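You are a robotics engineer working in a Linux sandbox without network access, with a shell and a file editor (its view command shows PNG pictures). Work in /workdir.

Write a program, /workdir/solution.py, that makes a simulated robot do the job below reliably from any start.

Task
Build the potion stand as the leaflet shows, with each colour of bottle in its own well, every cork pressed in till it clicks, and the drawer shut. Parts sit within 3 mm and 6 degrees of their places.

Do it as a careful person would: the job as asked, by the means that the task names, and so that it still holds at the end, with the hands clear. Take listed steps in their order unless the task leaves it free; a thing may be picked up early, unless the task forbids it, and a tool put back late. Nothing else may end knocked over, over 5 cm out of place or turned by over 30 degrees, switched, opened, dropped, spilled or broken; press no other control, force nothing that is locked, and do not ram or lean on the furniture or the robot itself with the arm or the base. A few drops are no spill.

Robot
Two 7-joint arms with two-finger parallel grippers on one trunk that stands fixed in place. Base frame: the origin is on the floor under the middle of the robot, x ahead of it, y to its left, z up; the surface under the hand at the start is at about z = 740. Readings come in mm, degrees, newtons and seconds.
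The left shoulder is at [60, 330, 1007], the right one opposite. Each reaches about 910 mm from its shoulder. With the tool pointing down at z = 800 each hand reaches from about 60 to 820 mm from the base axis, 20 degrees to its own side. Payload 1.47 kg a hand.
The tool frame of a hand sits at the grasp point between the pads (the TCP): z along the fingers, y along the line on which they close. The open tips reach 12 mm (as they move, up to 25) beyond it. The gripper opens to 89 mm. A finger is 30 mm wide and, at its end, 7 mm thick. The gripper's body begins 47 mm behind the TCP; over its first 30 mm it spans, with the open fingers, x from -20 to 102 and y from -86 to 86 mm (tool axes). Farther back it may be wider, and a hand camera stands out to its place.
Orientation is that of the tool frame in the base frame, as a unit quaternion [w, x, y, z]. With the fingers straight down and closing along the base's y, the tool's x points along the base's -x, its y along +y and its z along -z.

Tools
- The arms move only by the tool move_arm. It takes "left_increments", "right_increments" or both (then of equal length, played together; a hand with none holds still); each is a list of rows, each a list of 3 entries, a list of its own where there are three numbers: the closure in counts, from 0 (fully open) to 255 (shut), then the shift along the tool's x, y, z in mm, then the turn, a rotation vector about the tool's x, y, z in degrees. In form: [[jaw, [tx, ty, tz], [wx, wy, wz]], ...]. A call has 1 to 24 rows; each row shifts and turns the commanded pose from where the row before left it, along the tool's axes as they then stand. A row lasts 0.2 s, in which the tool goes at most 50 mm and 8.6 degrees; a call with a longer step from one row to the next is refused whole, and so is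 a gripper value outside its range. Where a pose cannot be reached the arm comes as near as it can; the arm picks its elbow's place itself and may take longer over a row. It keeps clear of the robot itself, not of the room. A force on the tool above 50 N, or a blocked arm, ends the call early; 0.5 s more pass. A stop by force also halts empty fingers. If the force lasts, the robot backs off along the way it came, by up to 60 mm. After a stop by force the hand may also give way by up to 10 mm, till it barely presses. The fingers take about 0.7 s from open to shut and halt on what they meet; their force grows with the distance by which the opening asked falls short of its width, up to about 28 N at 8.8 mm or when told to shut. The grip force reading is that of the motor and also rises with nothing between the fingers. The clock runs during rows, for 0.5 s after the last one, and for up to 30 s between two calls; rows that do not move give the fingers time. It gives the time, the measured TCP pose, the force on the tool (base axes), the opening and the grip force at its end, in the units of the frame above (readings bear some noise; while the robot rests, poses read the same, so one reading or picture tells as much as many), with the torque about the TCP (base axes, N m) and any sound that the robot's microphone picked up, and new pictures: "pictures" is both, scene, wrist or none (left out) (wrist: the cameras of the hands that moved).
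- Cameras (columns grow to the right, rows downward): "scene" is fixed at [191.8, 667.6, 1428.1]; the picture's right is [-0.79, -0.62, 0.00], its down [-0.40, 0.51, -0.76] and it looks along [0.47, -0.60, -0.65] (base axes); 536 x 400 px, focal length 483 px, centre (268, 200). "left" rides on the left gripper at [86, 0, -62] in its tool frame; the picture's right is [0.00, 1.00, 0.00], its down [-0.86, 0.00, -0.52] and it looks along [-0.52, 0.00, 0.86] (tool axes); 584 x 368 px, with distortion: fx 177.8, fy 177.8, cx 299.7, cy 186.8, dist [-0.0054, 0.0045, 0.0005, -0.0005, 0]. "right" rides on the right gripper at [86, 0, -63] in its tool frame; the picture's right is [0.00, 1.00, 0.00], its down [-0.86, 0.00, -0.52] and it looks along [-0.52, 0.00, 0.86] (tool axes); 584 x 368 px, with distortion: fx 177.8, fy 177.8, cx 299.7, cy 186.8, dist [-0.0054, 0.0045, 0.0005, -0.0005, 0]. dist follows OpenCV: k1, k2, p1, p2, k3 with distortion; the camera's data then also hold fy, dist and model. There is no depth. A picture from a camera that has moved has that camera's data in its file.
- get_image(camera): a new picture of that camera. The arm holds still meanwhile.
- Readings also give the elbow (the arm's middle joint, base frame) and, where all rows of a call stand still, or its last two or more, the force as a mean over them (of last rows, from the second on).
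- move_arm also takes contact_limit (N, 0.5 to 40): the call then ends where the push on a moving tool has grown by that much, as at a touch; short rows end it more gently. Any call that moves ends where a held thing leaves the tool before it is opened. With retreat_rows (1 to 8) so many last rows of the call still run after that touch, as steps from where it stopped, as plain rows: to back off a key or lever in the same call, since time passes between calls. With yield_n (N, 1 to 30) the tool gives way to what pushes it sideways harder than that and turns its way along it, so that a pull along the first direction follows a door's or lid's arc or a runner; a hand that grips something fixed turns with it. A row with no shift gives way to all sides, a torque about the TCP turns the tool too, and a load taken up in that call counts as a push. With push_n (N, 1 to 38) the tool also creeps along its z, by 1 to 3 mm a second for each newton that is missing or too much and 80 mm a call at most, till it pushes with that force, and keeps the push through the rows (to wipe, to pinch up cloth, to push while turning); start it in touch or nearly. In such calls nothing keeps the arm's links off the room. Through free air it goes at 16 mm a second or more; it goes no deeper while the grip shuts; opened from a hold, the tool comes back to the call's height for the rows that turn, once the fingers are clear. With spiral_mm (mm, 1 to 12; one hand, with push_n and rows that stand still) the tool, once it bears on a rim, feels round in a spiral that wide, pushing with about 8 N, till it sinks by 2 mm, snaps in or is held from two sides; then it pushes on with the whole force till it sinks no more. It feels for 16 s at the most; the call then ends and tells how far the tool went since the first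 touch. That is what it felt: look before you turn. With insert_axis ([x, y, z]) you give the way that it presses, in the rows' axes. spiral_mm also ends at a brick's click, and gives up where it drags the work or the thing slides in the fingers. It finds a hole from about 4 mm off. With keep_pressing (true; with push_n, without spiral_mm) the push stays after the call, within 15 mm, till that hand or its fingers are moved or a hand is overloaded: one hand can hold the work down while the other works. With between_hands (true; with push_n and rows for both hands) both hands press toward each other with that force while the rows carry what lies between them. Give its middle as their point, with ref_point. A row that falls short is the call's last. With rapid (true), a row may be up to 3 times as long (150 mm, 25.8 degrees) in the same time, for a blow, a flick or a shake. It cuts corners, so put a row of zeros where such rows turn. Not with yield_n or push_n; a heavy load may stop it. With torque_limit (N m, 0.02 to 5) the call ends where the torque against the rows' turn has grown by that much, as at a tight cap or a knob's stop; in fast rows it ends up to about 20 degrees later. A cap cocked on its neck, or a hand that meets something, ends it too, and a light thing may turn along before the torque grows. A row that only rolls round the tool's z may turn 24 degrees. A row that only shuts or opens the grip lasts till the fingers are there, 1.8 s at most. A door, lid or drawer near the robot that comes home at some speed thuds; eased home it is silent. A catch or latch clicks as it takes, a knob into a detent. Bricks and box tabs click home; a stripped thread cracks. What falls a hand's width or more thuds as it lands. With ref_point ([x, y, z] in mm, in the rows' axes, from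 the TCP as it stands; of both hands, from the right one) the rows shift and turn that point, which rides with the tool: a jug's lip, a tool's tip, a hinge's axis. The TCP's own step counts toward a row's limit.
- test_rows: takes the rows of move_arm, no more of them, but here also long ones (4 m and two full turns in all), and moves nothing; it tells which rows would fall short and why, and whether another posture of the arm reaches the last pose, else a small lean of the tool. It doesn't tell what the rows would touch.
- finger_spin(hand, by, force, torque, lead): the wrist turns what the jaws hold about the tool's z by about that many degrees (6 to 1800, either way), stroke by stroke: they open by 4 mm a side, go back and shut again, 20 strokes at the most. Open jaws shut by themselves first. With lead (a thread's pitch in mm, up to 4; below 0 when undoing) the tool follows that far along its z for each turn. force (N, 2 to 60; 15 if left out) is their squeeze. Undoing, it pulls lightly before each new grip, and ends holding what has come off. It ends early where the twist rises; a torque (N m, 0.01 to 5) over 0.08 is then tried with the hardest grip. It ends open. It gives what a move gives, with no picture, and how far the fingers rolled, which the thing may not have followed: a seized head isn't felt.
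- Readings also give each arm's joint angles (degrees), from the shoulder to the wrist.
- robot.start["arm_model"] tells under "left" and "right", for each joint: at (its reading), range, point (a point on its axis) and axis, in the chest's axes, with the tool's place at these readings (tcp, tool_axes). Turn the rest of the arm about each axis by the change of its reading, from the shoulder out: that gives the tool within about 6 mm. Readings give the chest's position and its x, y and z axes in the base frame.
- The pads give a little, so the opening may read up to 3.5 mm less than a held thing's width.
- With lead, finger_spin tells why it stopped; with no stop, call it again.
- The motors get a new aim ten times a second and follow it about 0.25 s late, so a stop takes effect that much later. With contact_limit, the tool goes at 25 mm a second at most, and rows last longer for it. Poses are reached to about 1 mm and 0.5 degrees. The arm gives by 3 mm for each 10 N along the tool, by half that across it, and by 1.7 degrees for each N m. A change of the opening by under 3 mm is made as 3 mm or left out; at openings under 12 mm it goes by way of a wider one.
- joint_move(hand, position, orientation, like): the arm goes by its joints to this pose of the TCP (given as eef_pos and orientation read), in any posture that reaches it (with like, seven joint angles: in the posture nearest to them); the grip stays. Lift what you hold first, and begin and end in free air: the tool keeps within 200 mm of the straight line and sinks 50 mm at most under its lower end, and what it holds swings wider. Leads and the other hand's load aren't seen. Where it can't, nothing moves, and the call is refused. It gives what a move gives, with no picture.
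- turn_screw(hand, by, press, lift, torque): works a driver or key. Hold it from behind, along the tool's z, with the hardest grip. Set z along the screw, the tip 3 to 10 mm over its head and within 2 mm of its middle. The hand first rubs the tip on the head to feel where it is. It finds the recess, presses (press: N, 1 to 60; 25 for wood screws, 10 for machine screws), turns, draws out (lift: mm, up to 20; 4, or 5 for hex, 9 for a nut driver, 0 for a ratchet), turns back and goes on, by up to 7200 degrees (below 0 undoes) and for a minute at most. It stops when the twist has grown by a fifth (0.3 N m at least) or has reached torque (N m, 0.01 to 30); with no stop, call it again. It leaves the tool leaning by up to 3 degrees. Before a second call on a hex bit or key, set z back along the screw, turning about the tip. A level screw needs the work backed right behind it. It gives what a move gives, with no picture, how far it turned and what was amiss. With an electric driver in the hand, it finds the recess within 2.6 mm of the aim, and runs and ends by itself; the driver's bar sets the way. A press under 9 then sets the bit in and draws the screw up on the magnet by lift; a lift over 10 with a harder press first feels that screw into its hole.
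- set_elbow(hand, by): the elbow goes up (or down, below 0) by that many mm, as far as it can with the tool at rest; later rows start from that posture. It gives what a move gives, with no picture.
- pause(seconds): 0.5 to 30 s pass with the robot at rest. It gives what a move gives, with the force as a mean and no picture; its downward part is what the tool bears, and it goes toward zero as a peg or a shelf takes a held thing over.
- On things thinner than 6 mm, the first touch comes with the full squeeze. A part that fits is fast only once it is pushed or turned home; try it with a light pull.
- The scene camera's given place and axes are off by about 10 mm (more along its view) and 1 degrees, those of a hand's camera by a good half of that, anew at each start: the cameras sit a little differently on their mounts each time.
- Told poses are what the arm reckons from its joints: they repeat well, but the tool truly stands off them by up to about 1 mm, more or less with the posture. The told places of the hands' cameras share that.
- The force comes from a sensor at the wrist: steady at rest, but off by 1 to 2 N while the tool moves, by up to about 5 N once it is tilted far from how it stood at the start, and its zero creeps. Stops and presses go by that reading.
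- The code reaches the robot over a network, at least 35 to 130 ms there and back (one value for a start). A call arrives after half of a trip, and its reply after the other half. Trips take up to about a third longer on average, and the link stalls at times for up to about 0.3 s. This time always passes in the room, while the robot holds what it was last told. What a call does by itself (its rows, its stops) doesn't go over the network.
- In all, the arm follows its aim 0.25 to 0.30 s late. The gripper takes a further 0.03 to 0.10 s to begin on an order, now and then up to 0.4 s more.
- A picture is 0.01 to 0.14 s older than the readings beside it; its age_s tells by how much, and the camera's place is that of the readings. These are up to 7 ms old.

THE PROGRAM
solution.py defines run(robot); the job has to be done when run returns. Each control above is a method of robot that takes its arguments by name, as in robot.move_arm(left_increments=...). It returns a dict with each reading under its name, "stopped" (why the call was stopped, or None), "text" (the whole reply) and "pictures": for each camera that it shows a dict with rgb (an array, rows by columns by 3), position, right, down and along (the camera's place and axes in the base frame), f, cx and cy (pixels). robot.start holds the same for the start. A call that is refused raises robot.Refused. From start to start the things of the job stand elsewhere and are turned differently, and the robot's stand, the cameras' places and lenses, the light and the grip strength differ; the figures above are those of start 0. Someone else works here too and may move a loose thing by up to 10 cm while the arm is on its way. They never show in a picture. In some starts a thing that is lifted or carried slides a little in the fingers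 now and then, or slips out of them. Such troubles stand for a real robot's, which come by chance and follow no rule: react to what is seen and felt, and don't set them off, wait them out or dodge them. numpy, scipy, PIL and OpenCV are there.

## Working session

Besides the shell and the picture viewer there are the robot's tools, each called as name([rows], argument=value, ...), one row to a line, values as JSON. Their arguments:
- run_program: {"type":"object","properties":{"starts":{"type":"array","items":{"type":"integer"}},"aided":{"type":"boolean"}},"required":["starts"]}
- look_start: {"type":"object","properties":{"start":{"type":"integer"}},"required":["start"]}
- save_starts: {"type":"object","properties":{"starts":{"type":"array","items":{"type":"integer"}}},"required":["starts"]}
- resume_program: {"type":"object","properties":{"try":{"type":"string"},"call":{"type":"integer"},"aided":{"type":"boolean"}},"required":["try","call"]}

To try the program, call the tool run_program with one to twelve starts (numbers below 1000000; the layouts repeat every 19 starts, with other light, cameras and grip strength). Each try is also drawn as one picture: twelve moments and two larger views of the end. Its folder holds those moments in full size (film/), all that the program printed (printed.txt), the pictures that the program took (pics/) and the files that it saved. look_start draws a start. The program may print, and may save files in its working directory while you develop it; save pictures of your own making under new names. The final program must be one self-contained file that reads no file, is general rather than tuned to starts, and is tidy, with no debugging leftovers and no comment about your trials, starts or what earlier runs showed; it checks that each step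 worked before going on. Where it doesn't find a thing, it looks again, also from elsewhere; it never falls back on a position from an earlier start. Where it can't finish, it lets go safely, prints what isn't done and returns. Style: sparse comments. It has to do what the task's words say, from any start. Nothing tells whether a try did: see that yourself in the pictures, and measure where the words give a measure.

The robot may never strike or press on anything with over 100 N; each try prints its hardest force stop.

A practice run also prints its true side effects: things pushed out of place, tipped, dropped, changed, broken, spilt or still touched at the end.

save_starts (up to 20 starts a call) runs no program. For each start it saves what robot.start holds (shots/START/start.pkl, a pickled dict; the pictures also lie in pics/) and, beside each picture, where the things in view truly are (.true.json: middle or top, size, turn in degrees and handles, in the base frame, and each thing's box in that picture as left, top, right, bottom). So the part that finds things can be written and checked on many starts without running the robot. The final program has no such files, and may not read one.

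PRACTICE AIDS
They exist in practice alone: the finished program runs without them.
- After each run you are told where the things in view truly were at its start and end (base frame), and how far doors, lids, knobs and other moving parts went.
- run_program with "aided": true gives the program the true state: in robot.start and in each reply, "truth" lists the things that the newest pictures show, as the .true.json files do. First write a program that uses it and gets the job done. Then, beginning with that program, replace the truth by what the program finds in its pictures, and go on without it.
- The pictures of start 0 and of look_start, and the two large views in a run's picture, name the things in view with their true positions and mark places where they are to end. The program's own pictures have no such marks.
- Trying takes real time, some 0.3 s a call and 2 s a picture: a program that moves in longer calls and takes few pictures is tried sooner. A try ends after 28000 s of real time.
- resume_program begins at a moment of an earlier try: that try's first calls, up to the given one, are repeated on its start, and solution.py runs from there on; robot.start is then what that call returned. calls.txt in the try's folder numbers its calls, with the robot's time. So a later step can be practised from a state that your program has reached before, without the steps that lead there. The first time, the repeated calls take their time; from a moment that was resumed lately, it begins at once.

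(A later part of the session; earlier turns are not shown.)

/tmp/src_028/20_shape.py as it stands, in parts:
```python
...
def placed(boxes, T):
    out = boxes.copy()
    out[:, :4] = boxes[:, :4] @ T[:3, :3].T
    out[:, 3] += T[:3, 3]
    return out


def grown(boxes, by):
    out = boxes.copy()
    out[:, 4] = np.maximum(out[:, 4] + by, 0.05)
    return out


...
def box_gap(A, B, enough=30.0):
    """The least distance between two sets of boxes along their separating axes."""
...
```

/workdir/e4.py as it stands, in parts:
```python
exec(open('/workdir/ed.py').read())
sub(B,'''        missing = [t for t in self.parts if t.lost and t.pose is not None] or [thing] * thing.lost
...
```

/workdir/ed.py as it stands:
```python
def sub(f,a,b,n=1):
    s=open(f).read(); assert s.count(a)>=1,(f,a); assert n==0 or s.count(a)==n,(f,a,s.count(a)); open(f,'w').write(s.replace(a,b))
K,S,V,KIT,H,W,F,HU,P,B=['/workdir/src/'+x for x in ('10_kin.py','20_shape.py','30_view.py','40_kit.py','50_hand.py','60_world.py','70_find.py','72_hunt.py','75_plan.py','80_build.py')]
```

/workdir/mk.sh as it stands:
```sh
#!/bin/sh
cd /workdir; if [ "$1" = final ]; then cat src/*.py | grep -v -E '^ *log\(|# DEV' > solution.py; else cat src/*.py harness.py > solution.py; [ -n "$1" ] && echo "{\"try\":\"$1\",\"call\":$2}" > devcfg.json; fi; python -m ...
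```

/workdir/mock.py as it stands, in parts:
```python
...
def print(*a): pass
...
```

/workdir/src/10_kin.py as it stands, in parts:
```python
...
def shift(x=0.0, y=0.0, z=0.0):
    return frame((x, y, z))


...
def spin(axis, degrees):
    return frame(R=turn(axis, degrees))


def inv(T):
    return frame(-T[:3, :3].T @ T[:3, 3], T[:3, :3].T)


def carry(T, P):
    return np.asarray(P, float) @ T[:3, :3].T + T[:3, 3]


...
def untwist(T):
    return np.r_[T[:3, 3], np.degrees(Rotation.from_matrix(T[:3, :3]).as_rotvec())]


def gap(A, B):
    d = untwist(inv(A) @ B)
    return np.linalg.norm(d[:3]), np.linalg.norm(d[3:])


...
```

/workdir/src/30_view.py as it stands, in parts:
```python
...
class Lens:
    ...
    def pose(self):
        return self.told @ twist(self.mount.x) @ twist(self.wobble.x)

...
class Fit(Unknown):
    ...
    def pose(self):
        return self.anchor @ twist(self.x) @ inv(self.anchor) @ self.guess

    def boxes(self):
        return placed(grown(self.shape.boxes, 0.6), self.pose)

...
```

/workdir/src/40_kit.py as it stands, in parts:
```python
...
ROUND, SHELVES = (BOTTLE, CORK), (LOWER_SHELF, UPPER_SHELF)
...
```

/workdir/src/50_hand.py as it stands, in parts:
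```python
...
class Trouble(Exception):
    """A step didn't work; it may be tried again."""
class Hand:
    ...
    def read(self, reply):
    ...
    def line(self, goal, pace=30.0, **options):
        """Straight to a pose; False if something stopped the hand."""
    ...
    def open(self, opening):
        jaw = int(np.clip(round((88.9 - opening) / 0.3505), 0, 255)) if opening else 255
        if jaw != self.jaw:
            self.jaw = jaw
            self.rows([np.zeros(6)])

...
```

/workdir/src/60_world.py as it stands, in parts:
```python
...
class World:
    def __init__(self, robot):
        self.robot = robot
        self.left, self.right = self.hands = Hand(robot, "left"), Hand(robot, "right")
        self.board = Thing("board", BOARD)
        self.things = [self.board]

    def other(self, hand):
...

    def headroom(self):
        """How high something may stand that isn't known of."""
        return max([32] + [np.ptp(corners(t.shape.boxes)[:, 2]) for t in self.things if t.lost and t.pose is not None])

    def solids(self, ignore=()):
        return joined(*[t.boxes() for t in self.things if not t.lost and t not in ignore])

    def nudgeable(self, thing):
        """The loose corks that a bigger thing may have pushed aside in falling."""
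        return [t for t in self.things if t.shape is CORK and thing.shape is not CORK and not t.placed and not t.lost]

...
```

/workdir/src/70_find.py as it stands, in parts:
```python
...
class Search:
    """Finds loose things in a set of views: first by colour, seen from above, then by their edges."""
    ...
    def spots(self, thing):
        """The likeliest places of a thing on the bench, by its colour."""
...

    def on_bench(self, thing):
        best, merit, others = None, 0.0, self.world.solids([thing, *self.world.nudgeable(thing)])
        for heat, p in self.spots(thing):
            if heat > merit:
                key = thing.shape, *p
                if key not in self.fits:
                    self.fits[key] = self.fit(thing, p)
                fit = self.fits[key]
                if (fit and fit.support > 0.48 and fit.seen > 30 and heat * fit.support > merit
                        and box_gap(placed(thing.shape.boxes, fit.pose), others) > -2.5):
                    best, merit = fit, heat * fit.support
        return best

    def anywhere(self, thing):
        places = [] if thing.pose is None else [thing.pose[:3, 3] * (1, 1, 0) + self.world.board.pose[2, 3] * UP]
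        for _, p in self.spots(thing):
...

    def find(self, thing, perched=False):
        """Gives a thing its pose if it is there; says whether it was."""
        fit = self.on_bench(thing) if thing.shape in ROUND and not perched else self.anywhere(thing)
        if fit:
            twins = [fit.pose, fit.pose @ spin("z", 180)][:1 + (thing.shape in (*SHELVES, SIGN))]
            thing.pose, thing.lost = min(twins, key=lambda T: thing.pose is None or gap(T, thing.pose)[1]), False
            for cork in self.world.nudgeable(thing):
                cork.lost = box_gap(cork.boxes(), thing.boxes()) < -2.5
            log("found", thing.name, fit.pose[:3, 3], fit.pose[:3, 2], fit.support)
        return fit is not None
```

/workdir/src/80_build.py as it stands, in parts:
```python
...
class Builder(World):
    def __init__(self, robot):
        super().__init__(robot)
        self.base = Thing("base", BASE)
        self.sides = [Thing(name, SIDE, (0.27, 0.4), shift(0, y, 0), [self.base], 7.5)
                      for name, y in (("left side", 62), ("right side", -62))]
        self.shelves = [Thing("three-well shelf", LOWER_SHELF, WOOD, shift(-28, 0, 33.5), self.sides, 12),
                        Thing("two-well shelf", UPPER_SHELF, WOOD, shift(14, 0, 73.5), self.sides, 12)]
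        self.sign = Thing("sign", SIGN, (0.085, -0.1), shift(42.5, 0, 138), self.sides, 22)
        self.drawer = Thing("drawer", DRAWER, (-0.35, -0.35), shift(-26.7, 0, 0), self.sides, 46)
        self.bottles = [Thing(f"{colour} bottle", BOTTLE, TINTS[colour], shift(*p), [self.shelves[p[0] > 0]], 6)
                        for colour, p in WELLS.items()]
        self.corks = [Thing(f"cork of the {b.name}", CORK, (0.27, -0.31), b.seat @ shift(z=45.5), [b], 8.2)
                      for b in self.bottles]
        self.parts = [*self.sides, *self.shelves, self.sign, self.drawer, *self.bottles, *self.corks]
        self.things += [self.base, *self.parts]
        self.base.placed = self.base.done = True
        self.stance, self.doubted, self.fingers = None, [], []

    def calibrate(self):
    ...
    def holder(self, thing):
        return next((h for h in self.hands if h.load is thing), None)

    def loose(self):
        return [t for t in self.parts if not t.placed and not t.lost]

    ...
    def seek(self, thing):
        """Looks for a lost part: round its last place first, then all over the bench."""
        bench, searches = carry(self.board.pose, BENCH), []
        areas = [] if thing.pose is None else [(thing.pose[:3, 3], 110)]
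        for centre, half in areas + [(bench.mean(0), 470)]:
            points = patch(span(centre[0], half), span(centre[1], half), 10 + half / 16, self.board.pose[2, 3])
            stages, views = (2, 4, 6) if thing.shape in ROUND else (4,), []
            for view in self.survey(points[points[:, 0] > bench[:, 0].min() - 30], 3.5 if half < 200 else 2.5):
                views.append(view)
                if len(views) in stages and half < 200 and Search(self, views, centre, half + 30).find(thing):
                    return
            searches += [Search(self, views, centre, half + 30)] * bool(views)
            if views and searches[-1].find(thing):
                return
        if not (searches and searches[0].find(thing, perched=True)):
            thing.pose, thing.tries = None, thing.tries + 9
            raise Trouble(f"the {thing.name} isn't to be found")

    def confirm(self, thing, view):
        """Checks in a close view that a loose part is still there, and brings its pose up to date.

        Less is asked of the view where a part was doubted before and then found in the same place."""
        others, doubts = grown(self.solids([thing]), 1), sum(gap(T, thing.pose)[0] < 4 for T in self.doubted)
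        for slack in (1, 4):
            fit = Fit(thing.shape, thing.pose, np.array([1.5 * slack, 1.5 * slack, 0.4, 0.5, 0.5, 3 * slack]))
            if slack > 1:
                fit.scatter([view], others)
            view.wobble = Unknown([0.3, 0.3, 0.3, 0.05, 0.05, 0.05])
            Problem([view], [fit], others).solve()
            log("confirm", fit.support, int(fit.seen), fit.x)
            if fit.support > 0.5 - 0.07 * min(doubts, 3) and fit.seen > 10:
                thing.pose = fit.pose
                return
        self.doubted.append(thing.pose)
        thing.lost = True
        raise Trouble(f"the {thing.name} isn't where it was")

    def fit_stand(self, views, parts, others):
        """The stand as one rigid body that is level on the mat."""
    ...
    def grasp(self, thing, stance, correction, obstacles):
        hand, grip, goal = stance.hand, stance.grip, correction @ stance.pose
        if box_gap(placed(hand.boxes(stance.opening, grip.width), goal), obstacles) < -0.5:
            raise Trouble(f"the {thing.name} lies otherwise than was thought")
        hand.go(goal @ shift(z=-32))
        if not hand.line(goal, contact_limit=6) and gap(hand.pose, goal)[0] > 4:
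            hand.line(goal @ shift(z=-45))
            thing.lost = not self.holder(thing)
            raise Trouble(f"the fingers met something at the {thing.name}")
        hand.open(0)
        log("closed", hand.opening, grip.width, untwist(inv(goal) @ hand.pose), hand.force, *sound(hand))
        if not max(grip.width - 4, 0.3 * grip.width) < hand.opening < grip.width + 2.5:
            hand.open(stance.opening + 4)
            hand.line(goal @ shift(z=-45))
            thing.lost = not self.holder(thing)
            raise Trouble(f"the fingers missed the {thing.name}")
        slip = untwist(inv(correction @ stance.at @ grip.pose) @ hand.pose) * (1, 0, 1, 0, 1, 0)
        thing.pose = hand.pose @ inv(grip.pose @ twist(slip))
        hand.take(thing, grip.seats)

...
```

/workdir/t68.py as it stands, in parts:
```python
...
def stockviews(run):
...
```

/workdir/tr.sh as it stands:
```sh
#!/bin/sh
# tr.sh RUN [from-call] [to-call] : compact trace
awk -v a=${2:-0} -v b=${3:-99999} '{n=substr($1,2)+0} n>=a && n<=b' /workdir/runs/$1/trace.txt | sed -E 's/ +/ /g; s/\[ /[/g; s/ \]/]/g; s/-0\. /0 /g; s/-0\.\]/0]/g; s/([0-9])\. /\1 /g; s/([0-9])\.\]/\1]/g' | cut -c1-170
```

```bash
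cd /workdir && cat > e5.py <<'EOF'
exec(open('/workdir/ed.py').read())
sub(F,'''    def on_bench(self, thing):
        best, merit, others = None, 0.0, self.world.solids([thing, *self.world.nudgeable(thing)])
        for heat, p in self.spots(thing):
            if heat > merit:
                key = thing.shape, *p
                if key not in self.fits:
                    self.fits[key] = self.fit(thing, p)
                fit = self.fits[key]
                if (fit and fit.support > 0.48 and fit.seen > 30 and heat * fit.support > merit
                        and box_gap(placed(thing.shape.boxes, fit.pose), others) > -2.5):
                    best, merit = fit, heat * fit.support
        return best

    def anywhere(self, thing):
''','''    def on_bench(self, thing, least=0.48):
        """The best fit of a bottle or cork that rests on the bench; places that have misled before count for less."""
        best, most, others = None, 0.1, self.world.solids([thing, *self.world.nudgeable(thing)])
        for heat, p in self.spots(thing):
            if heat > most:
                key = thing.shape, *p
                if key not in self.fits:
                    self.fits[key] = self.fit(thing, p)
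                fit = self.fits[key]
                if fit and fit.support > least and fit.seen > 30 and box_gap(fit.boxes(), others) > -3.1:
                    merit = heat * fit.support * 0.75 ** self.world.doubts(fit.pose)
                    if merit > most:
                        best, most = fit, merit
        return best

    def faintly(self, thing):
        """Like on_bench, for a poor picture or little contrast; a close view has the last word."""
        return self.on_bench(thing, 0.36) if thing.shape in ROUND else None

    def anywhere(self, thing):
''')
sub(F,'''    def find(self, thing, perched=False):
        """Gives a thing its pose if it is there; says whether it was."""
        fit = self.on_bench(thing) if thing.shape in ROUND and not perched else self.anywhere(thing)
''','''    def find(self, thing, way=None):
        """Gives a thing its pose if it is there; says whether it was."""
        fit = (way or (Search.on_bench if thing.shape in ROUND else Search.anywhere))(self, thing)
''')
sub(B,'''        if not (searches and searches[0].find(thing, perched=True)):
            thing.pose, thing.tries = None, thing.tries + 9
            raise Trouble(f"the {thing.name} isn't to be found")
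''','''        last_resorts = [(s, Search.anywhere) for s in searches[:1]] + [(s, Search.faintly) for s in searches[::-1]]
        if not any(search.find(thing, way) for search, way in last_resorts):
            thing.pose, thing.tries = None, thing.tries + 9
            raise Trouble(f"the {thing.name} isn't to be found")
''')
sub(B,'''        others, doubts = grown(self.solids([thing]), 1), sum(gap(T, thing.pose)[0] < 4 for T in self.doubted)
''','''        others, doubts = grown(self.solids([thing]), 1), self.doubts(thing.pose)
''')
sub(B,'''        self.doubted.append(thing.pose)
        thing.lost = True
''','''        self.lose(thing)
''')
sub(B,'''            hand.line(goal @ shift(z=-45))
            thing.lost = not self.holder(thing)
''','''            hand.line(goal @ shift(z=-45))
            self.lose(thing)
''',2)
sub(B,'''    def loose(self):''','''    def lose(self, thing):
        if not self.holder(thing):
            self.doubted.append(thing.pose)
            thing.lost = True

    def loose(self):''')
sub(B,'''        self.stance, self.doubted, self.fingers = None, [], []
''','''        self.stance, self.fingers = None, []
''')
sub(W,'''        self.things = [self.board]
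''','''        self.things, self.doubted = [self.board], []
''')
sub(W,'''    def headroom(self):''','''    def doubts(self, pose):
        """How often something was thought to be at this place, and then wasn't seen or felt there."""
        return sum(gap(T, pose)[0] < 8 for T in self.doubted)

    def headroom(self):''')
EOF
python e5.py; ./mk.sh; cat > t69.py <<'EOF'
__name__='x'
exec(open('t68.py').read())
b,V=stockviews('029_start42')
for c in b.corks: c.lost=True
S=Search(b,V,carry(b.board.pose,(-30,20,0)),430)
for c in b.corks: _bi.print(S.find(c))
_bi.print(S.find(b.corks[-1],Search.anywhere), S.find(b.corks[-1],Search.faintly))
for t in b.bottles: t.lost=True
for t in b.bottles: _bi.print(t.name,[round(h,2) for h,_ in S.spots(t)],S.find(t))
# base displaced in the belief
b.base.pose=b.base.pose@shift(50,-40)@spin('z',15); t0=time.time()
f=b.fit_stand(V,[b.base],b.solids([b.base])); _bi.print(f.support,untwist(inv(b.board.pose)@f.pose),time.time()-t0)
EOF
OMP_NUM_THREADS=1 python t69.py
```

```text
found cork of the yellow bottle [493.5 238.3 753.5] [-0.3 -1.  -0. ] 0.55
True
found cork of the pink bottle [504.5 355.2 753.7] [ 0.8  0.5 -0. ] 0.58
True
found cork of the green bottle [461.3  95.2 753.9] [ 1.  -0.1 -0.1] 0.54
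True
found cork of the red bottle [440.6 148.1 753.1] [-0.9 -0.4 -0. ] 0.53
True
False
hunt [572.3 411.2 755.8] [-0.2 -1.  -0.2] 0.0 0.0 -inf
hunt [488.1 322.2 747.7] [ 0.  0. -1.] 0.46 57.92 -inf
hunt [385.4 -76.5 763.9] [ 0.6 -0.1 -0.8] 0.3 51.24 -7.45
hunt [ 712.  -269.3  754.9] [ 0.9 -0.1  0.5] 0.57 43.34 -inf
found cork of the blue bottle [699.3 405.6 745.8] [ 0.8 -0.6  0. ] 0.41
False True
yellow bottle [] False
pink bottle [] False
green bottle [] False
red bottle [] False
blue bottle [] False
0.8580539853049898 [ 0.57 -0.37 13.46 -0.06  0.13 -0.02] 7.5250091552734375
```

```bash
cd /workdir && cat > t69.py <<'EOF'
__name__='x'
exec(open('t68.py').read())
b,V=stockviews('029_start42')
for t in b.bottles: t.lost=True
S=Search(b,V,carry(b.board.pose,(-30,20,0)),430)
for t in b.bottles: _bi.print(t.name,[round(float(h),2) for h,_ in S.spots(t)],S.find(t))
EOF
OMP_NUM_THREADS=1 python t69.py; OMP_NUM_THREADS=1 python mock.py 3 5 0.2; ./mk.sh
```

```text
found yellow bottle [449.9 186.  746.4] [ 0. -0.  1.] 0.64
yellow bottle [0.62] True
found pink bottle [558.2 144.2 746.6] [-0.  0.  1.] 0.65
pink bottle [0.7] True
found green bottle [721.  215.7 747.1] [-0. -0.  1.] 0.7
green bottle [0.69] True
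found red bottle [438.8 343.4 746.4] [0. 0. 1.] 0.72
red bottle [0.63] True
found blue bottle [569.1 392.7 753.6] [ 0.1  1.  -0.1] 0.62
blue bottle [0.68] True
3 L3 35s calls 486 short 0 ev 4 {'set down': 1} ok  
4 L4 61s calls 584 short 0 ev 7 {'set down': 3, 'hand over': 1} ok  
```

run_program(starts=[46,47,48,49,50,51,53,54])

```text
start 46: the program ran to its end; ended at 1233 s after 878 calls; force stops 0; side effects: none; picture: runs/030_start46/film.png
truly, at the start (base frame, mm): potion stand base middle [440.0, -63.0, 757.0], turned -89.0 degrees; stepped side middle [468.0, 72.0, 830.0], turned 1.0 degrees; stepped side middle [472.0, -198.0, 830.0], turned 1.0 degrees; three-well shelf middle [299.0, -325.0, 760.0], turned -89.0 degrees; two-well shelf middle [374.0, -324.0, 760.0], turned -89.0 degrees; potions sign middle [524.0, -317.0, 766.0], turned -89.0 degrees; herb drawer middle [308.0, -152.0, 762.0], turned 84.0 degrees; potion bottle middle [291.0, 129.0, 769.0], turned 177.0 degrees; potion bottle middle [477.0, 198.0, 769.0], turned 114.0 degrees; potion bottle middle [254.0, 324.0, 751.0], turned -180.0 degrees; potion bottle middle [242.0, 137.0, 769.0], turned 68.0 degrees; potion bottle middle [354.0, 312.0, 763.0], turned 180.0 degrees; cork middle [372.0, 48.0, 753.0], turned -95.0 degrees; cork middle [406.0, 226.0, 753.0], turned 163.0 degrees; cork middle [528.0, 260.0, 753.0], turned -41.0 degrees; cork middle [485.0, 275.0, 753.0], turned -89.0 degrees
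truly, at the end (base frame, mm): potion stand base middle [442.0, -62.0, 757.0], turned -89.0 degrees; stepped side middle [441.0, 0.0, 836.0], turned 1.0 degrees; stepped side middle [443.0, -124.0, 836.0], turned 1.0 degrees; three-well shelf middle [414.0, -62.0, 799.0], turned -89.0 degrees; two-well shelf middle [456.0, -62.0, 839.0], turned -89.0 degrees; potions sign middle [485.0, -61.0, 917.0], turned -89.0 degrees; herb drawer middle [408.0, -62.0, 776.0], turned -89.0 degrees; potion bottle middle [414.0, -26.0, 821.0], turned 20.0 degrees; potion bottle middle [415.0, -62.0, 821.0], turned -125.0 degrees; potion bottle middle [415.0, -98.0, 821.0], turned 67.0 degrees; potion bottle middle [456.0, -41.0, 861.0], turned -70.0 degrees; potion bottle middle [457.0, -81.0, 861.0], turned 3.0 degrees; cork middle [415.0, -62.0, 847.0], turned -145.0 degrees; cork middle [456.0, -41.0, 887.0], turned -174.0 degrees; cork middle [414.0, -26.0, 847.0], turned -143.0 degrees; cork middle [415.0, -98.0, 847.0], turned 164.0 degrees
[878 1233s] The potion stand is built.
[878 1233s] real time 1341.9 cpu 144.21

start 47: the program ran to its end; ended at 1871 s after 1333 calls; force stops 0; side effects: none; picture: runs/030_start47/film.png
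truly, at the start (base frame, mm): potion stand base middle [495.0, -17.0, 757.0], turned -90.0 degrees; stepped side middle [524.0, 118.0, 830.0], turned 0.0 degrees; stepped side middle [525.0, -152.0, 830.0], turned 0.0 degrees; three-well shelf middle [351.0, -278.0, 760.0], turned -90.0 degrees; two-well shelf middle [426.0, -278.0, 760.0], turned -90.0 degrees; potions sign middle [576.0, -272.0, 766.0], turned -90.0 degrees; herb drawer middle [501.0, -272.0, 762.0], turned -90.0 degrees; potion bottle middle [648.0, 222.0, 769.0], turned 20.0 degrees; potion bottle middle [471.0, 309.0, 769.0], turned 60.0 degrees; potion bottle middle [567.0, 294.0, 769.0], turned -143.0 degrees; potion bottle middle [486.0, 224.0, 769.0], turned 166.0 degrees; potion bottle middle [305.0, 315.0, 769.0], turned -166.0 degrees; cork middle [540.0, 364.0, 747.0], turned 60.0 degrees; cork middle [448.0, 131.0, 753.0], turned 14.0 degrees; cork middle [563.0, 147.0, 753.0], turned -158.0 degrees; cork middle [336.0, 186.0, 753.0], turned 159.0 degrees
truly, at the end (base frame, mm): potion stand base middle [506.0, -16.0, 757.0], turned -93.0 degrees; stepped side middle [509.0, 46.0, 836.0], turned -3.0 degrees; stepped side middle [503.0, -78.0, 836.0], turned -3.0 degrees; three-well shelf middle [478.0, -15.0, 799.0], turned -93.0 degrees; two-well shelf middle [520.0, -17.0, 839.0], turned -93.0 degrees; potions sign middle [548.0, -18.0, 917.0], turned -93.0 degrees; herb drawer middle [472.0, -14.0, 776.0], turned -93.0 degrees; potion bottle middle [480.0, 21.0, 821.0], turned 56.0 degrees; potion bottle middle [479.0, -15.0, 821.0], turned -65.0 degrees; potion bottle middle [476.0, -51.0, 821.0], turned -24.0 degrees; potion bottle middle [521.0, 4.0, 861.0], turned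 -74.0 degrees; potion bottle middle [520.0, -37.0, 861.0], turned 96.0 degrees; cork middle [479.0, -15.0, 847.0], turned -155.0 degrees; cork middle [480.0, 21.0, 847.0], turned 147.0 degrees; cork middle [476.0, -51.0, 847.0], turned -151.0 degrees; cork middle [520.0, -37.0, 887.0], turned 169.0 degrees
[319 482s] the cork of the green bottle isn't where it was
[503 735s] the drawer won't go in
[615 864s] the drawer won't go in
[721 993s] the drawer won't go in
[1333 1871s] The potion stand is built.
[1333 1871s] real time 2416.63 cpu 201.33

start 48: the program ran to its end; ended at 1288 s after 916 calls; force stops 0; side effects: none; picture: runs/030_start48/film.png
truly, at the start (base frame, mm): potion stand base middle [556.0, 30.0, 757.0], turned -89.0 degrees; stepped side middle [583.0, 165.0, 830.0], turned 1.0 degrees; stepped side middle [588.0, -105.0, 830.0], turned 1.0 degrees; three-well shelf middle [416.0, -233.0, 760.0], turned -89.0 degrees; two-well shelf middle [491.0, -232.0, 760.0], turned -89.0 degrees; potions sign middle [641.0, -224.0, 766.0], turned -89.0 degrees; herb drawer middle [566.0, -225.0, 762.0], turned -89.0 degrees; potion bottle middle [587.0, 372.0, 769.0], turned -11.0 degrees; potion bottle middle [645.0, 271.0, 769.0], turned 101.0 degrees; potion bottle middle [317.0, 255.0, 751.0], turned 92.0 degrees; potion bottle middle [573.0, 206.0, 769.0], turned -154.0 degrees; potion bottle middle [677.0, 312.0, 769.0], turned 167.0 degrees; cork middle [351.0, 295.0, 753.0], turned -83.0 degrees; cork middle [444.0, 176.0, 753.0], turned 26.0 degrees; cork middle [539.0, 373.0, 753.0], turned -73.0 degrees; cork middle [608.0, 314.0, 753.0], turned -48.0 degrees
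truly, at the end (base frame, mm): potion stand base middle [557.0, 29.0, 757.0], turned -89.0 degrees; stepped side middle [556.0, 91.0, 836.0], turned 1.0 degrees; stepped side middle [559.0, -33.0, 836.0], turned 1.0 degrees; three-well shelf middle [530.0, 28.0, 799.0], turned -89.0 degrees; two-well shelf middle [572.0, 29.0, 839.0], turned -89.0 degrees; potions sign middle [600.0, 30.0, 917.0], turned -89.0 degrees; herb drawer middle [523.0, 28.0, 776.0], turned -89.0 degrees; potion bottle middle [530.0, 64.0, 821.0], turned -91.0 degrees; potion bottle middle [530.0, 28.0, 821.0], turned 125.0 degrees; potion bottle middle [531.0, -8.0, 821.0], turned -26.0 degrees; potion bottle middle [572.0, 49.0, 861.0], turned -72.0 degrees; potion bottle middle [573.0, 8.0, 861.0], turned -169.0 degrees; cork middle [572.0, 49.0, 887.0], turned -141.0 degrees; cork middle [573.0, 8.0, 887.0], turned -174.0 degrees; cork middle [530.0, 64.0, 847.0], turned -141.0 degrees; cork middle [530.0, 28.0, 847.0], turned -142.0 degrees
[840 1178s] the cork of the blue bottle has shifted too far in the fingers
[916 1288s] The potion stand is built.
[916 1288s] real time 1449.13 cpu 143.73

start 49: the program ran to its end; ended at 1174 s after 847 calls; force stops 0; side effects: none; picture: runs/030_start49/film.png
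truly, at the start (base frame, mm): potion stand base middle [490.0, -7.0, 757.0], turned -90.0 degrees; stepped side middle [520.0, 128.0, 830.0], turned 0.0 degrees; stepped side middle [520.0, -142.0, 830.0], turned 0.0 degrees; three-well shelf middle [345.0, -267.0, 760.0], turned -90.0 degrees; two-well shelf middle [420.0, -267.0, 760.0], turned -90.0 degrees; potions sign middle [570.0, -262.0, 766.0], turned -90.0 degrees; herb drawer middle [658.0, -295.0, 762.0], turned 163.0 degrees; potion bottle middle [298.0, 392.0, 751.0], turned -180.0 degrees; potion bottle middle [522.0, 262.0, 769.0], turned -119.0 degrees; potion bottle middle [504.0, 324.0, 769.0], turned 167.0 degrees; potion bottle middle [434.0, 380.0, 751.0], turned 5.0 degrees; potion bottle middle [401.0, 207.0, 769.0], turned -144.0 degrees; cork middle [363.0, 344.0, 753.0], turned 158.0 degrees; cork middle [431.0, 295.0, 753.0], turned 36.0 degrees; cork middle [451.0, 192.0, 753.0], turned -151.0 degrees; cork middle [554.0, 303.0, 753.0], turned 27.0 degrees
truly, at the end (base frame, mm): potion stand base middle [492.0, -7.0, 757.0], turned -90.0 degrees; stepped side middle [492.0, 55.0, 836.0], turned 0.0 degrees; stepped side middle [492.0, -69.0, 836.0], turned 0.0 degrees; three-well shelf middle [464.0, -7.0, 799.0], turned -90.0 degrees; two-well shelf middle [506.0, -7.0, 839.0], turned -90.0 degrees; potions sign middle [534.0, -7.0, 917.0], turned -90.0 degrees; herb drawer middle [458.0, -7.0, 776.0], turned -90.0 degrees; potion bottle middle [465.0, 28.0, 821.0], turned 93.0 degrees; potion bottle middle [465.0, -7.0, 821.0], turned -18.0 degrees; potion bottle middle [465.0, -43.0, 821.0], turned -69.0 degrees; potion bottle middle [507.0, 13.0, 861.0], turned -138.0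 degrees; potion bottle middle [507.0, -27.0, 861.0], turned 57.0 degrees; cork middle [465.0, -43.0, 847.0], turned -172.0 degrees; cork middle [507.0, -27.0, 887.0], turned 147.0 degrees; cork middle [465.0, -7.0, 847.0], turned -175.0 degrees; cork middle [465.0, 28.0, 847.0], turned 150.0 degrees
[847 1174s] The potion stand is built.
[847 1174s] real time 1302.36 cpu 134.75

start 50: the program ran to its end; ended at 1225 s after 894 calls; force stops 0; side effects: none; picture: runs/030_start50/film.png
truly, at the start (base frame, mm): potion stand base middle [625.0, -13.0, 757.0], turned -88.0 degrees; stepped side middle [651.0, 123.0, 830.0], turned 2.0 degrees; stepped side middle [660.0, -147.0, 830.0], turned 2.0 degrees; three-well shelf middle [489.0, -278.0, 760.0], turned -88.0 degrees; two-well shelf middle [564.0, -275.0, 760.0], turned -88.0 degrees; potions sign middle [714.0, -265.0, 766.0], turned -88.0 degrees; herb drawer middle [639.0, -268.0, 762.0], turned -88.0 degrees; potion bottle middle [545.0, 151.0, 769.0], turned 117.0 degrees; potion bottle middle [767.0, 254.0, 769.0], turned 0.0 degrees; potion bottle middle [485.0, 184.0, 769.0], turned -69.0 degrees; potion bottle middle [380.0, 316.0, 752.0], turned 87.0 degrees; potion bottle middle [495.0, 329.0, 769.0], turned -176.0 degrees; cork middle [428.0, 133.0, 753.0], turned -74.0 degrees; cork middle [503.0, 264.0, 753.0], turned -11.0 degrees; cork middle [545.0, 312.0, 754.0], turned -83.0 degrees; cork middle [464.0, 258.0, 753.0], turned -35.0 degrees
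truly, at the end (base frame, mm): potion stand base middle [627.0, -13.0, 757.0], turned -88.0 degrees; stepped side middle [625.0, 49.0, 836.0], turned 2.0 degrees; stepped side middle [629.0, -75.0, 836.0], turned 2.0 degrees; three-well shelf middle [599.0, -14.0, 799.0], turned -88.0 degrees; two-well shelf middle [642.0, -12.0, 839.0], turned -88.0 degrees; potions sign middle [669.0, -11.0, 917.0], turned -88.0 degrees; herb drawer middle [593.0, -14.0, 776.0], turned -88.0 degrees; potion bottle middle [599.0, 22.0, 821.0], turned 22.0 degrees; potion bottle middle [600.0, -13.0, 821.0], turned 3.0 degrees; potion bottle middle [601.0, -50.0, 821.0], turned -47.0 degrees; potion bottle middle [641.0, 8.0, 861.0], turned -12.0 degrees; potion bottle middle [643.0, -32.0, 861.0], turned 105.0 degrees; cork middle [599.0, 22.0, 847.0], turned 116.0 degrees; cork middle [641.0, 8.0, 887.0], turned 170.0 degrees; cork middle [600.0, -13.0, 847.0], turned -163.0 degrees; cork middle [643.0, -32.0, 887.0], turned 136.0 degrees
[656 894s] the cork of the green bottle isn't where it was
[806 1094s] the cork of the blue bottle has shifted too far in the fingers
[894 1225s] The potion stand is built.
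[894 1225s] real time 1359.07 cpu 149.68

start 51: the program ran to its end; ended at 1286 s after 928 calls; force stops 0; side effects: none; picture: runs/030_start51/film.png
truly, at the start (base frame, mm): potion stand base middle [490.0, -7.0, 757.0], turned -90.0 degrees; stepped side middle [520.0, 128.0, 830.0], turned 0.0 degrees; stepped side middle [520.0, -142.0, 830.0], turned 0.0 degrees; three-well shelf middle [345.0, -267.0, 760.0], turned -90.0 degrees; two-well shelf middle [420.0, -267.0, 760.0], turned -90.0 degrees; potions sign middle [570.0, -262.0, 766.0], turned -90.0 degrees; herb drawer middle [495.0, -262.0, 762.0], turned -90.0 degrees; potion bottle middle [466.0, 213.0, 769.0], turned -132.0 degrees; potion bottle middle [265.0, 113.0, 752.0], turned 91.0 degrees; potion bottle middle [491.0, 337.0, 769.0], turned -17.0 degrees; potion bottle middle [627.0, 258.0, 769.0], turned -75.0 degrees; potion bottle middle [410.0, 205.0, 769.0], turned 45.0 degrees; cork middle [580.0, 212.0, 753.0], turned 14.0 degrees; cork middle [628.0, 370.0, 748.0], turned 151.0 degrees; cork middle [260.0, 149.0, 747.0], turned -18.0 degrees; cork middle [366.0, 339.0, 753.0], turned 19.0 degrees
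truly, at the end (base frame, mm): potion stand base middle [492.0, -7.0, 757.0], turned -90.0 degrees; stepped side middle [492.0, 55.0, 836.0], turned 0.0 degrees; stepped side middle [492.0, -69.0, 836.0], turned 0.0 degrees; three-well shelf middle [464.0, -7.0, 799.0], turned -90.0 degrees; two-well shelf middle [506.0, -7.0, 839.0], turned -90.0 degrees; potions sign middle [534.0, -7.0, 917.0], turned -90.0 degrees; herb drawer middle [458.0, -7.0, 776.0], turned -90.0 degrees; potion bottle middle [465.0, 29.0, 821.0], turned 130.0 degrees; potion bottle middle [465.0, -7.0, 821.0], turned -74.0 degrees; potion bottle middle [465.0, -43.0, 821.0], turned 121.0 degrees; potion bottle middle [507.0, 14.0, 861.0], turned -102.0 degrees; potion bottle middle [507.0, -27.0, 861.0], turned -114.0 degrees; cork middle [507.0, 14.0, 887.0], turned 146.0 degrees; cork middle [507.0, -27.0, 887.0], turned -138.0 degrees; cork middle [465.0, -7.0, 847.0], turned 7.0 degrees; cork middle [465.0, 29.0, 847.0], turned -173.0 degrees
[928 1286s] The potion stand is built.
[928 1286s] real time 1402.55 cpu 151.4

start 53: the program ran to its end; ended at 1204 s after 887 calls; force stops 0; side effects: none; picture: runs/030_start53/film.png
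truly, at the start (base frame, mm): potion stand base middle [561.0, 39.0, 757.0], turned -90.0 degrees; stepped side middle [591.0, 174.0, 830.0], turned 0.0 degrees; stepped side middle [590.0, -96.0, 830.0], turned 0.0 degrees; three-well shelf middle [415.0, -221.0, 760.0], turned -90.0 degrees; two-well shelf middle [490.0, -221.0, 760.0], turned -90.0 degrees; potions sign middle [640.0, -216.0, 766.0], turned -90.0 degrees; herb drawer middle [567.0, -267.0, 762.0], turned -91.0 degrees; potion bottle middle [507.0, 357.0, 769.0], turned 61.0 degrees; potion bottle middle [654.0, 229.0, 769.0], turned 71.0 degrees; potion bottle middle [496.0, 189.0, 769.0], turned 172.0 degrees; potion bottle middle [410.0, 417.0, 763.0], turned -80.0 degrees; potion bottle middle [516.0, 292.0, 769.0], turned -15.0 degrees; cork middle [335.0, 197.0, 747.0], turned 93.0 degrees; cork middle [478.0, 417.0, 747.0], turned -21.0 degrees; cork middle [317.0, 80.0, 747.0], turned -135.0 degrees; cork middle [365.0, 304.0, 753.0], turned 70.0 degrees
truly, at the end (base frame, mm): potion stand base middle [562.0, 38.0, 757.0], turned -90.0 degrees; stepped side middle [563.0, 100.0, 836.0], turned 0.0 degrees; stepped side middle [563.0, -24.0, 836.0], turned 0.0 degrees; three-well shelf middle [535.0, 37.0, 799.0], turned -90.0 degrees; two-well shelf middle [577.0, 38.0, 839.0], turned -90.0 degrees; potions sign middle [605.0, 38.0, 917.0], turned -90.0 degrees; herb drawer middle [528.0, 38.0, 776.0], turned -90.0 degrees; potion bottle middle [535.0, 73.0, 821.0], turned 141.0 degrees; potion bottle middle [535.0, 37.0, 821.0], turned 67.0 degrees; potion bottle middle [535.0, 1.0, 821.0], turned -51.0 degrees; potion bottle middle [577.0, 59.0, 861.0], turned 79.0 degrees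; potion bottle middle [578.0, 18.0, 861.0], turned 82.0 degrees; cork middle [577.0, 59.0, 887.0], turned -161.0 degrees; cork middle [535.0, 73.0, 847.0], turned 99.0 degrees; cork middle [578.0, 18.0, 887.0], turned -159.0 degrees; cork middle [535.0, 1.0, 847.0], turned 174.0 degrees
[807 1092s] the cork of the blue bottle isn't where it was
[887 1204s] The potion stand is built.
[887 1204s] real time 1348.97 cpu 143.02

start 54: the program ran to its end; ended at 1151 s after 828 calls; force stops 0; side effects: none; picture: runs/030_start54/film.png
truly, at the start (base frame, mm): potion stand base middle [537.0, -118.0, 757.0], turned -91.0 degrees; stepped side middle [569.0, 17.0, 830.0], turned -1.0 degrees; stepped side middle [565.0, -253.0, 830.0], turned -1.0 degrees; three-well shelf middle [389.0, -376.0, 760.0], turned -91.0 degrees; two-well shelf middle [464.0, -377.0, 760.0], turned -91.0 degrees; potions sign middle [614.0, -374.0, 766.0], turned -91.0 degrees; herb drawer middle [546.0, -418.0, 762.0], turned 104.0 degrees; potion bottle middle [455.0, 49.0, 769.0], turned -14.0 degrees; potion bottle middle [309.0, 95.0, 751.0], turned 90.0 degrees; potion bottle middle [490.0, 230.0, 769.0], turned -69.0 degrees; potion bottle middle [398.0, 280.0, 751.0], turned 4.0 degrees; potion bottle middle [603.0, 150.0, 769.0], turned 175.0 degrees; cork middle [498.0, 134.0, 753.0], turned 109.0 degrees; cork middle [348.0, 118.0, 753.0], turned 59.0 degrees; cork middle [426.0, 211.0, 753.0], turned 35.0 degrees; cork middle [439.0, 11.0, 753.0], turned 88.0 degrees
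truly, at the end (base frame, mm): potion stand base middle [539.0, -117.0, 757.0], turned -91.0 degrees; stepped side middle [540.0, -55.0, 836.0], turned -1.0 degrees; stepped side middle [538.0, -179.0, 836.0], turned -1.0 degrees; three-well shelf middle [512.0, -116.0, 799.0], turned -91.0 degrees; two-well shelf middle [554.0, -117.0, 839.0], turned -91.0 degrees; potions sign middle [582.0, -118.0, 917.0], turned -91.0 degrees; herb drawer middle [505.0, -116.0, 776.0], turned -91.0 degrees; potion bottle middle [512.0, -80.0, 821.0], turned -35.0 degrees; potion bottle middle [512.0, -116.0, 821.0], turned -109.0 degrees; potion bottle middle [512.0, -152.0, 821.0], turned -74.0 degrees; potion bottle middle [554.0, -97.0, 861.0], turned -162.0 degrees; potion bottle middle [554.0, -137.0, 861.0], turned -151.0 degrees; cork middle [512.0, -80.0, 847.0], turned 164.0 degrees; cork middle [554.0, -97.0, 887.0], turned 163.0 degrees; cork middle [554.0, -137.0, 887.0], turned 26.0 degrees; cork middle [512.0, -152.0, 847.0], turned 167.0 degrees
[828 1151s] The potion stand is built.
[828 1151s] real time 1290.75 cpu 137.96
```

```bash
cd /workdir && ./tr.sh 030_start47 355 505 | cut -c1-150 | head -70; grep -h -E "pushed" runs/030_*/trace.txt runs/029_*/trace.txt | cut -c1-140
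```

```text
[375 578s] found cork of the green bottle [323 -20 753.5] [0.7 0.7 -0.1] 0.59
[375 578s] pick drawer r tilt0 az-135 cam0.0 room7.3 +16
[380 586s] confirm 0.78 316 [0.4 -0.3 -0.2 -0.1 0.3 0]
[383 590s] closed 4.0 3.8 [-0.2 -0.3 -0.1 0 0.2 0.1] [0.1 -0.3 -0.2]
[384 592s] insert r tilt0 az-96 cam0.0 room2.1 +9
[388 599s] roam right False False
[388 599s] roam right True 3
[395 608s] watch 3.87 [0.4 35.6 0 95.7 56.7 98.6 41.3]
[400 615s] part [50 70 70 70 74 44 50]
[400 615s] measure 0.71 1137 0.74 358 [0.8 -0.2 0.8 0 0.1 0] [-0.6 -0.9 5 2.2 -5.1 0.3]
[404 619s] part [73 0 0 0 0 0 0]
[404 619s] measure 0.72 1024 0.79 271 [0.4 -0.2 0.8 0 0.1 0] [-0.7 0.1 -1.8 0.2 -1.3 -0.5]
[406 622s] peck [-19.2 0.4 0.4 -0.1 0 0.3] [0.1 -0.4 0] True
[408 625s] peck [-20.7 0.1 0.4 0 0.1 0.2] [-0.6 -0.8 0.6] True
[410 627s] peck [-23.1 -0.1 0.3 0.1 -0.1 -0.3] [0.3 -0.1 0.3] True
[412 630s] peck [-18.5 0.5 0.3 0.1 -0.1 -0.3] [0.1 -0.2 0.7] True
[414 633s] peck [-16.5 -0.4 0.4 -0.1 0 0.1] [0.2 -0.2 0.7] True
[416 635s] peck [-19.7 0.8 0.1 0.1 -0.1 0.1] [1 0.3 1.6] True
[419 636s] part [78 0 0 0 0 0 0]
[419 636s] measure 0.73 1001 0.81 268 [0.1 0.1 0.9 0 0.1 -0.1] [-0.1 0.4 -0.5 -0.1 0.1 0.1]
[421 639s] peck [-23.1 0.1 0.2 0.1 0 0.1] [0.3 -0.2 2.8] True
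[423 641s] peck [-23.5 -0.2 0.2 0.1 0 0.1] [-0.6 -0.9 3.3] True
[425 644s] peck [-20.7 0.9 0 0 -0.1 0.1] [1 0.4 1.8] True
[427 646s] peck [-23.2 -0.9 0.3 0.1 0 0.1] [-0.6 -1.2 3.4] True
[429 649s] peck [-19.3 0.9 0.1 0.1 0.2 0.1] [-0.8 -0.7 3.1] True
[431 651s] peck [-20.9 0.3 0.1 0.2 0.1 0.1] [-0.8 -0.9 3.2] True
[432 652s] watch 4.01 [0.5 41.1 0 94.3 45.9 82.9 -142]
[439 662s] part [77 0 0 0 0 0 0]
[439 662s] measure 0.77 880 0.78 283 [0.3 0 0.6 0 0.1 -0.1] [0 0.3 0.4 0 0.1 -0.1]
[441 667s] peck [-14.8 1.1 0.3 -0.2 -0.2 -0.1] [0.7 0.3 2.3] True
[443 669s] peck [-17.2 0.5 0.1 -0.2 0 -0.1] [-0.4 -1 3.6] True
[445 671s] peck [-18.7 0.2 0.1 -0.2 0 -0.1] [-0.9 -0.9 3.7] True
[447 674s] peck [-20.1 -0.3 -0.1 0.2 0.2 -0.2] [-0.8 -0.9 3] True
[449 676s] peck [-21.1 -0.1 0 0.1 0.3 -0.2] [-1.1 -1.5 3.7] True
[451 678s] peck [-21.7 -0.9 0 -0.1 -0.2 0.3] [-0.6 -0.6 2.9] True
[454 679s] part [79 0 0 0 0 0 0]
[454 679s] measure 0.77 903 0.81 267 [0.3 0 0.5 0 0.1 -0.1] [0.3 -1 0.2 0 0 0.1]
[456 682s] peck [-21.9 -1 0.2 -0.3 -0.1 0.1] [-1.5 -1.5 3.9] True
[458 684s] peck [-21.7 -0.1 0.1 0.1 0.3 -0.1] [-0.9 -1.4 3] True
[460 686s] peck [-21.3 0.3 -0.2 0.3 0.3 0] [-1 -0.9 2.7] True
[462 688s] peck [-21.9 0.7 0.2 -0.3 0.1 -0.3] [-1 -1.3 3.2] True
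[464 690s] peck [-21.2 0.3 0.1 -0.2 0.1 0.2] [-0.5 -0.8 2.6] True
[466 692s] peck [-21.2 0.4 -0.1 -0.1 -0.1 0.2] [-1.6 -1.5 4] True
[467 693s] watch 3.51 [0.4 35.7 0 95.5 56.7 98.6 41.4]
[475 704s] part [80 0 0 0 0 0 0]
[475 704s] measure 0.73 990 0.82 268 [-0.4 0.2 0.7 0 0.1 -0.1] [0.2 1 -0.9 0 -0.7 -0.1]
[477 707s] peck [-22.6 0.5 0.8 0.2 -0.1 0.2] [-0.3 -0.4 1.2] True
[479 709s] peck [-22.3 0.2 0.6 0.2 0 0.2] [0 0 0.1] True
[481 711s] peck [-23.1 0.9 0.7 0.1 0.1 0.2] [-0.5 -0.9 2.4] True
[483 714s] peck [-20 0.7 1 0.1 0.1 0.2] [-1 0 2.6] True
[485 716s] peck [-20.9 0.2 0.5 0.1 -0.1 0.2] [-0.9 -0.5 2.4] True
[487 718s] peck [-22.9 1 0.3 0.3 -0.2 -0.2] [-1.2 -1.1 3] True
[490 719s] part [78 0 0 0 0 0 0]
[490 719s] measure 0.73 998 0.81 270 [0 0 0.8 0 0.1 -0.1] [-0.1 -0.4 0 0 -0.1 0.1]
[492 722s] peck [-22.3 0.9 0.5 0.1 0 -0.1] [-0.9 -1 2.9] True
[494 724s] peck [-22.2 0.8 0.5 0.2 0.1 0.1] [-1 -1.2 3.5] True
[496 726s] peck [-22.2 0.2 0.7 -0.2 0 0.1] [-0.5 -0.3 2.7] True
[498 728s] peck [-21.7 -0.2 0.6 0.1 -0.3 0.3] [-0.1 -0.6 0.7] True
[500 731s] peck [-19.8 1.5 0.6 0.1 -0.1 0.4] [-1.1 -0.1 0] True
[502 734s] peck [-16.3 -0.9 0.7 0.1 -0.3 0.3] [-0.1 -0.6 0] True
[503 735s] TROUBLE the drawer won't go in False
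[503 735s] insert r tilt8 az-109 cam0.1 room1.0 +4
[333 482s] pushed [0.3 0.3 0.3] [-2.  -0.5 -0.4] None []
[791 1103s] pushed [ 0.3 -0.5  0.3] [-2.4 -1.  -0.4] None []
[349 496s] pushed [-0.7  0.1 -0.4] [-3.6 -1.   1.7] None []
[345 492s] pushed [-0.6 -0.1  0. ] [-3.1  0.4  0.5] None []
[336 468s] pushed [-0.4 -0.8  0.1] [-3.3  1.6  1.1] None []
[357 504s] pushed [-0.5  0.   0.2] [-1.6 -1.   1.3] None []
[359 515s] pushed [-0.4 -0.5 -0. ] [-1.3 -1.2  0. ] None []
[324 465s] pushed [-0.7 -0.   0.1] [-4.1  0.1  1.8] None []
[358 514s] pushed [ 1.3  0.  -0.3] [-1.7  0.1  0.5] None []
[319 461s] pushed [-1.  -0.2 -0. ] [-1.  -0.8  0.5] None []
[333 474s] pushed [ 0.3 -0.2  0.4] [-1.7 -0.4  0. ] None []
[338 481s] pushed [-0.1 -0.6 -0.3] [-2.  -0.7  0.7] None []
[341 484s] pushed [ 0.3 -0.4  0.7] [-1.6  0.7 -0.5] None []
[338 513s] pushed [-0.4  0.8 -0. ] [-2.6 -1.7  0.5] None []
[467 680s] pushed [-0.4  0.9  0. ] [-2.6  0.2 -0.4] None []
[346 492s] pushed [ 0.2 -0.3  0.4] [-2.5  0.1  0.1] None []
```

```bash
cd /workdir && ./tr.sh 030_start47 503 800 | grep -v "part \[" | cut -c1-120 | awk 'NR<14 || NR>88'; for r in runs/030_* runs/029_* runs/027_* runs/026_*; do echo -n "$r: "; awk '/pick drawer/{f=1} /pushed/{f=0} f&&/peck/' $r/trace.txt | sed -E 's/.*peck \[ *([-0-9.]+).*/\1/' | tr '\n' ' ' | cut -c1-100; echo; done | sed 's/runs\///'
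```

```text
[503 735s] TROUBLE the drawer won't go in False
[503 735s] insert r tilt8 az-109 cam0.1 room1.0 +4
[506 739s] watch 2.63 None
[508 739s] measure 0.71 1091 0.8 321 [0.3 0.1 0.8 0 0.1 -0.1] [-0.1 0.3 -1 -2.1 0.2 -0.2]
[512 744s] measure 0.73 1006 0.79 283 [0.6 0.1 0.9 0 0.1 -0.3] [-0.3 -0.5 1.6 2 -0.4 0.1]
[515 746s] measure 0.73 1008 0.79 283 [0.3 0 0.8 0 0.1 -0.1] [0.1 0.1 0 0.2 0.1 0]
[518 748s] measure 0.72 992 0.79 285 [0.9 0 0.9 0 0.1 -0.4] [0 -0.1 -0.2 -0.1 -0.1 0]
[520 751s] peck [-23.9 -0.2 -0.4 -0.1 1.2 0] [-0.9 -0.1 -0.7] True
[522 753s] peck [-23.7 -0.6 -0.3 -0.3 0.5 -0.4] [-0.9 -0.2 -0.9] True
[524 755s] peck [-23.6 -0.4 -0.5 -0.3 0.6 0.1] [-0.8 -0.1 -0.6] True
[526 758s] peck [-22.1 0 0.4 0 0.1 0.1] [-0.7 -0.4 -0.5] True
[528 760s] peck [-21.6 -0.4 0.5 0 0.1 0.1] [-0.6 -0.5 -0.7] True
[530 762s] peck [-21.8 0.9 0.3 0 0.1 0.1] [-0.4 -0.7 -0.1] True
[697 964s] peck [-19.9 0 0.1 0.2 0.1 0.3] [-1.6 -1.4 3.8] True
[699 966s] peck [-20.9 -0.1 0.2 -0.3 -0.3 0.3] [-1.8 -1.4 4.1] True
[701 968s] peck [-21.3 -0.3 0.3 0 -0.1 0.3] [-0.1 -0.4 3.2] True
[703 970s] peck [-21.5 -0.4 0.5 -0.1 -0.2 0.1] [-0.4 -0.3 1.1] True
[705 974s] peck [-14 1 0.5 0 -0.1 0] [-0.1 -0.6 -0.1] True
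[708 975s] measure 0.74 982 0.8 273 [-0.2 0.3 0.9 0 0.1 -0.1] [-0.3 -0.7 -0.2 0.1 -0.3 -0.1]
[710 981s] peck [-10.9 0.2 0.6 0.2 -0.1 0.3] [-0.2 -0.9 0.5] True
[712 983s] peck [-14.2 0.4 -0.1 0.4 -0.2 -0.3] [-0.7 -1.1 2.3] True
[714 986s] peck [-15.9 0 0.2 0.3 -0.2 0.3] [-0.4 -0.7 0.7] True
[716 988s] peck [-17.2 0 0.4 -0.1 -0.3 0.2] [0.1 0.2 0.8] True
[718 990s] peck [-18.5 1 0.2 0 0.1 0] [0.9 0.3 1.9] True
[720 992s] peck [-21.7 -1.5 0.1 0.1 0 -0.2] [-0.4 -0.6 3.1] True
[721 993s] TROUBLE the drawer won't go in False
[721 993s] hand over r tilt68 az118 cam0.9 room8.0 +9 l tilt82 az-146 cam-0.8 room8.0 +12 False
[734 1012s] held 0.68 [-1 -0.7 -0.3 -1.2 0.9 -0.7]
[737 1017s] closed 32.0 31.7 [-0.4 0 0 0.3 0.1 0.1] [0.3 0.8 3]
[739 1020s] hand over l tilt82 az-146 cam-0.8 room8.0 +9 r tilt59 az119 cam-0.8 room8.0 +12 True
[749 1033s] held 0.72 [0.1 0 -0.8 0 -0.4 -0.1]
[752 1038s] closed 4.0 3.8 [0.1 0.5 -0.5 0 -0.1 0] [-1.4 -0.4 -0.4]
[754 1040s] insert r tilt0 az-137 cam-0.0 room7.9 +9
[762 1054s] watch 4.72 [13.4 47.2 0 64.4 25.8 92.6 -135]
[767 1062s] measure 0.79 1334 0.75 341 [0.4 0.3 0.7 0 0.1 0] [0.2 0.3 -0.8 -0.3 0.2 0]
[771 1065s] measure 0.81 1210 0.76 247 [0.3 0.1 0.6 0 0.1 0] [0.1 0.3 0.2 0.2 -0.1 -0.1]
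[774 1074s] peck [0.2 0.1 -0.6 0 0 0] [-0.1 -0.2 -0.9] False
[776 1074s] measure 0.78 1125 0.88 72 [0.2 0.3 0.6 0 0.1 0] [-0.5 0.1 -0.2 0.3 -0.9 0.1]
[776 1074s] short [-0.2 -0.1]
[778 1077s] shove l tilt35 az-3 cam0.6 room8.0 +2
[791 1103s] pushed [0.3 -0.5 0.3] [-2.4 -1 -0.4] None []
[796 1106s] measure 0.76 567 0.75 109 [0.4 0.6 0.2 0 0 0.2] [26.4 -1 -1.2 0 -0.2 0.2]
[796 1106s] sits drawer [-0.3 0.1 0.1 0 -0.1 0.1]
[796 1106s] pick yellow bottle l tilt21 az-120 cam-0.4 room8.0 +16
030_start46: 1.3 

030_start47: -19.2 -20.7 -23.1 -18.5 -16.5 -19.7 -23.1 -23.5 -20.7 -23.2 -19.3 -20.9 -14.8 -17.2 -18.7 -20.1 -21.

030_start48: 1.1 

030_start49: 0.6 

030_start50: 0.9 

030_start51: 1.3 

030_start53: 1.3 

030_start54: 1.6 

029_start38: 0.6 

029_start39: 0.7 

029_start40: 1.5 

029_start41: 1.7 

029_start42: 1.8 

029_start43: 1.1 

029_start44: 2.1 

029_start45: 0.7 

027_start19: 1.4 

027_start21: 1.6 

027_start23: 1.2 

027_start25: 1.4 

027_start26: 1.5 

027_start27: 1.3 

027_start29: 1. 

027_start52: 1.8 

026_start22: 1.3 

026_start24: 1. 

026_start28: 0.6 

026_start32: 0.5 

026_start33: -18.7 -18.6 -18.7 -18. -15.1 -10.5 2. 

026_start35: 1.1 

026_start36: 0.9 

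026_start37: 1.1 
```

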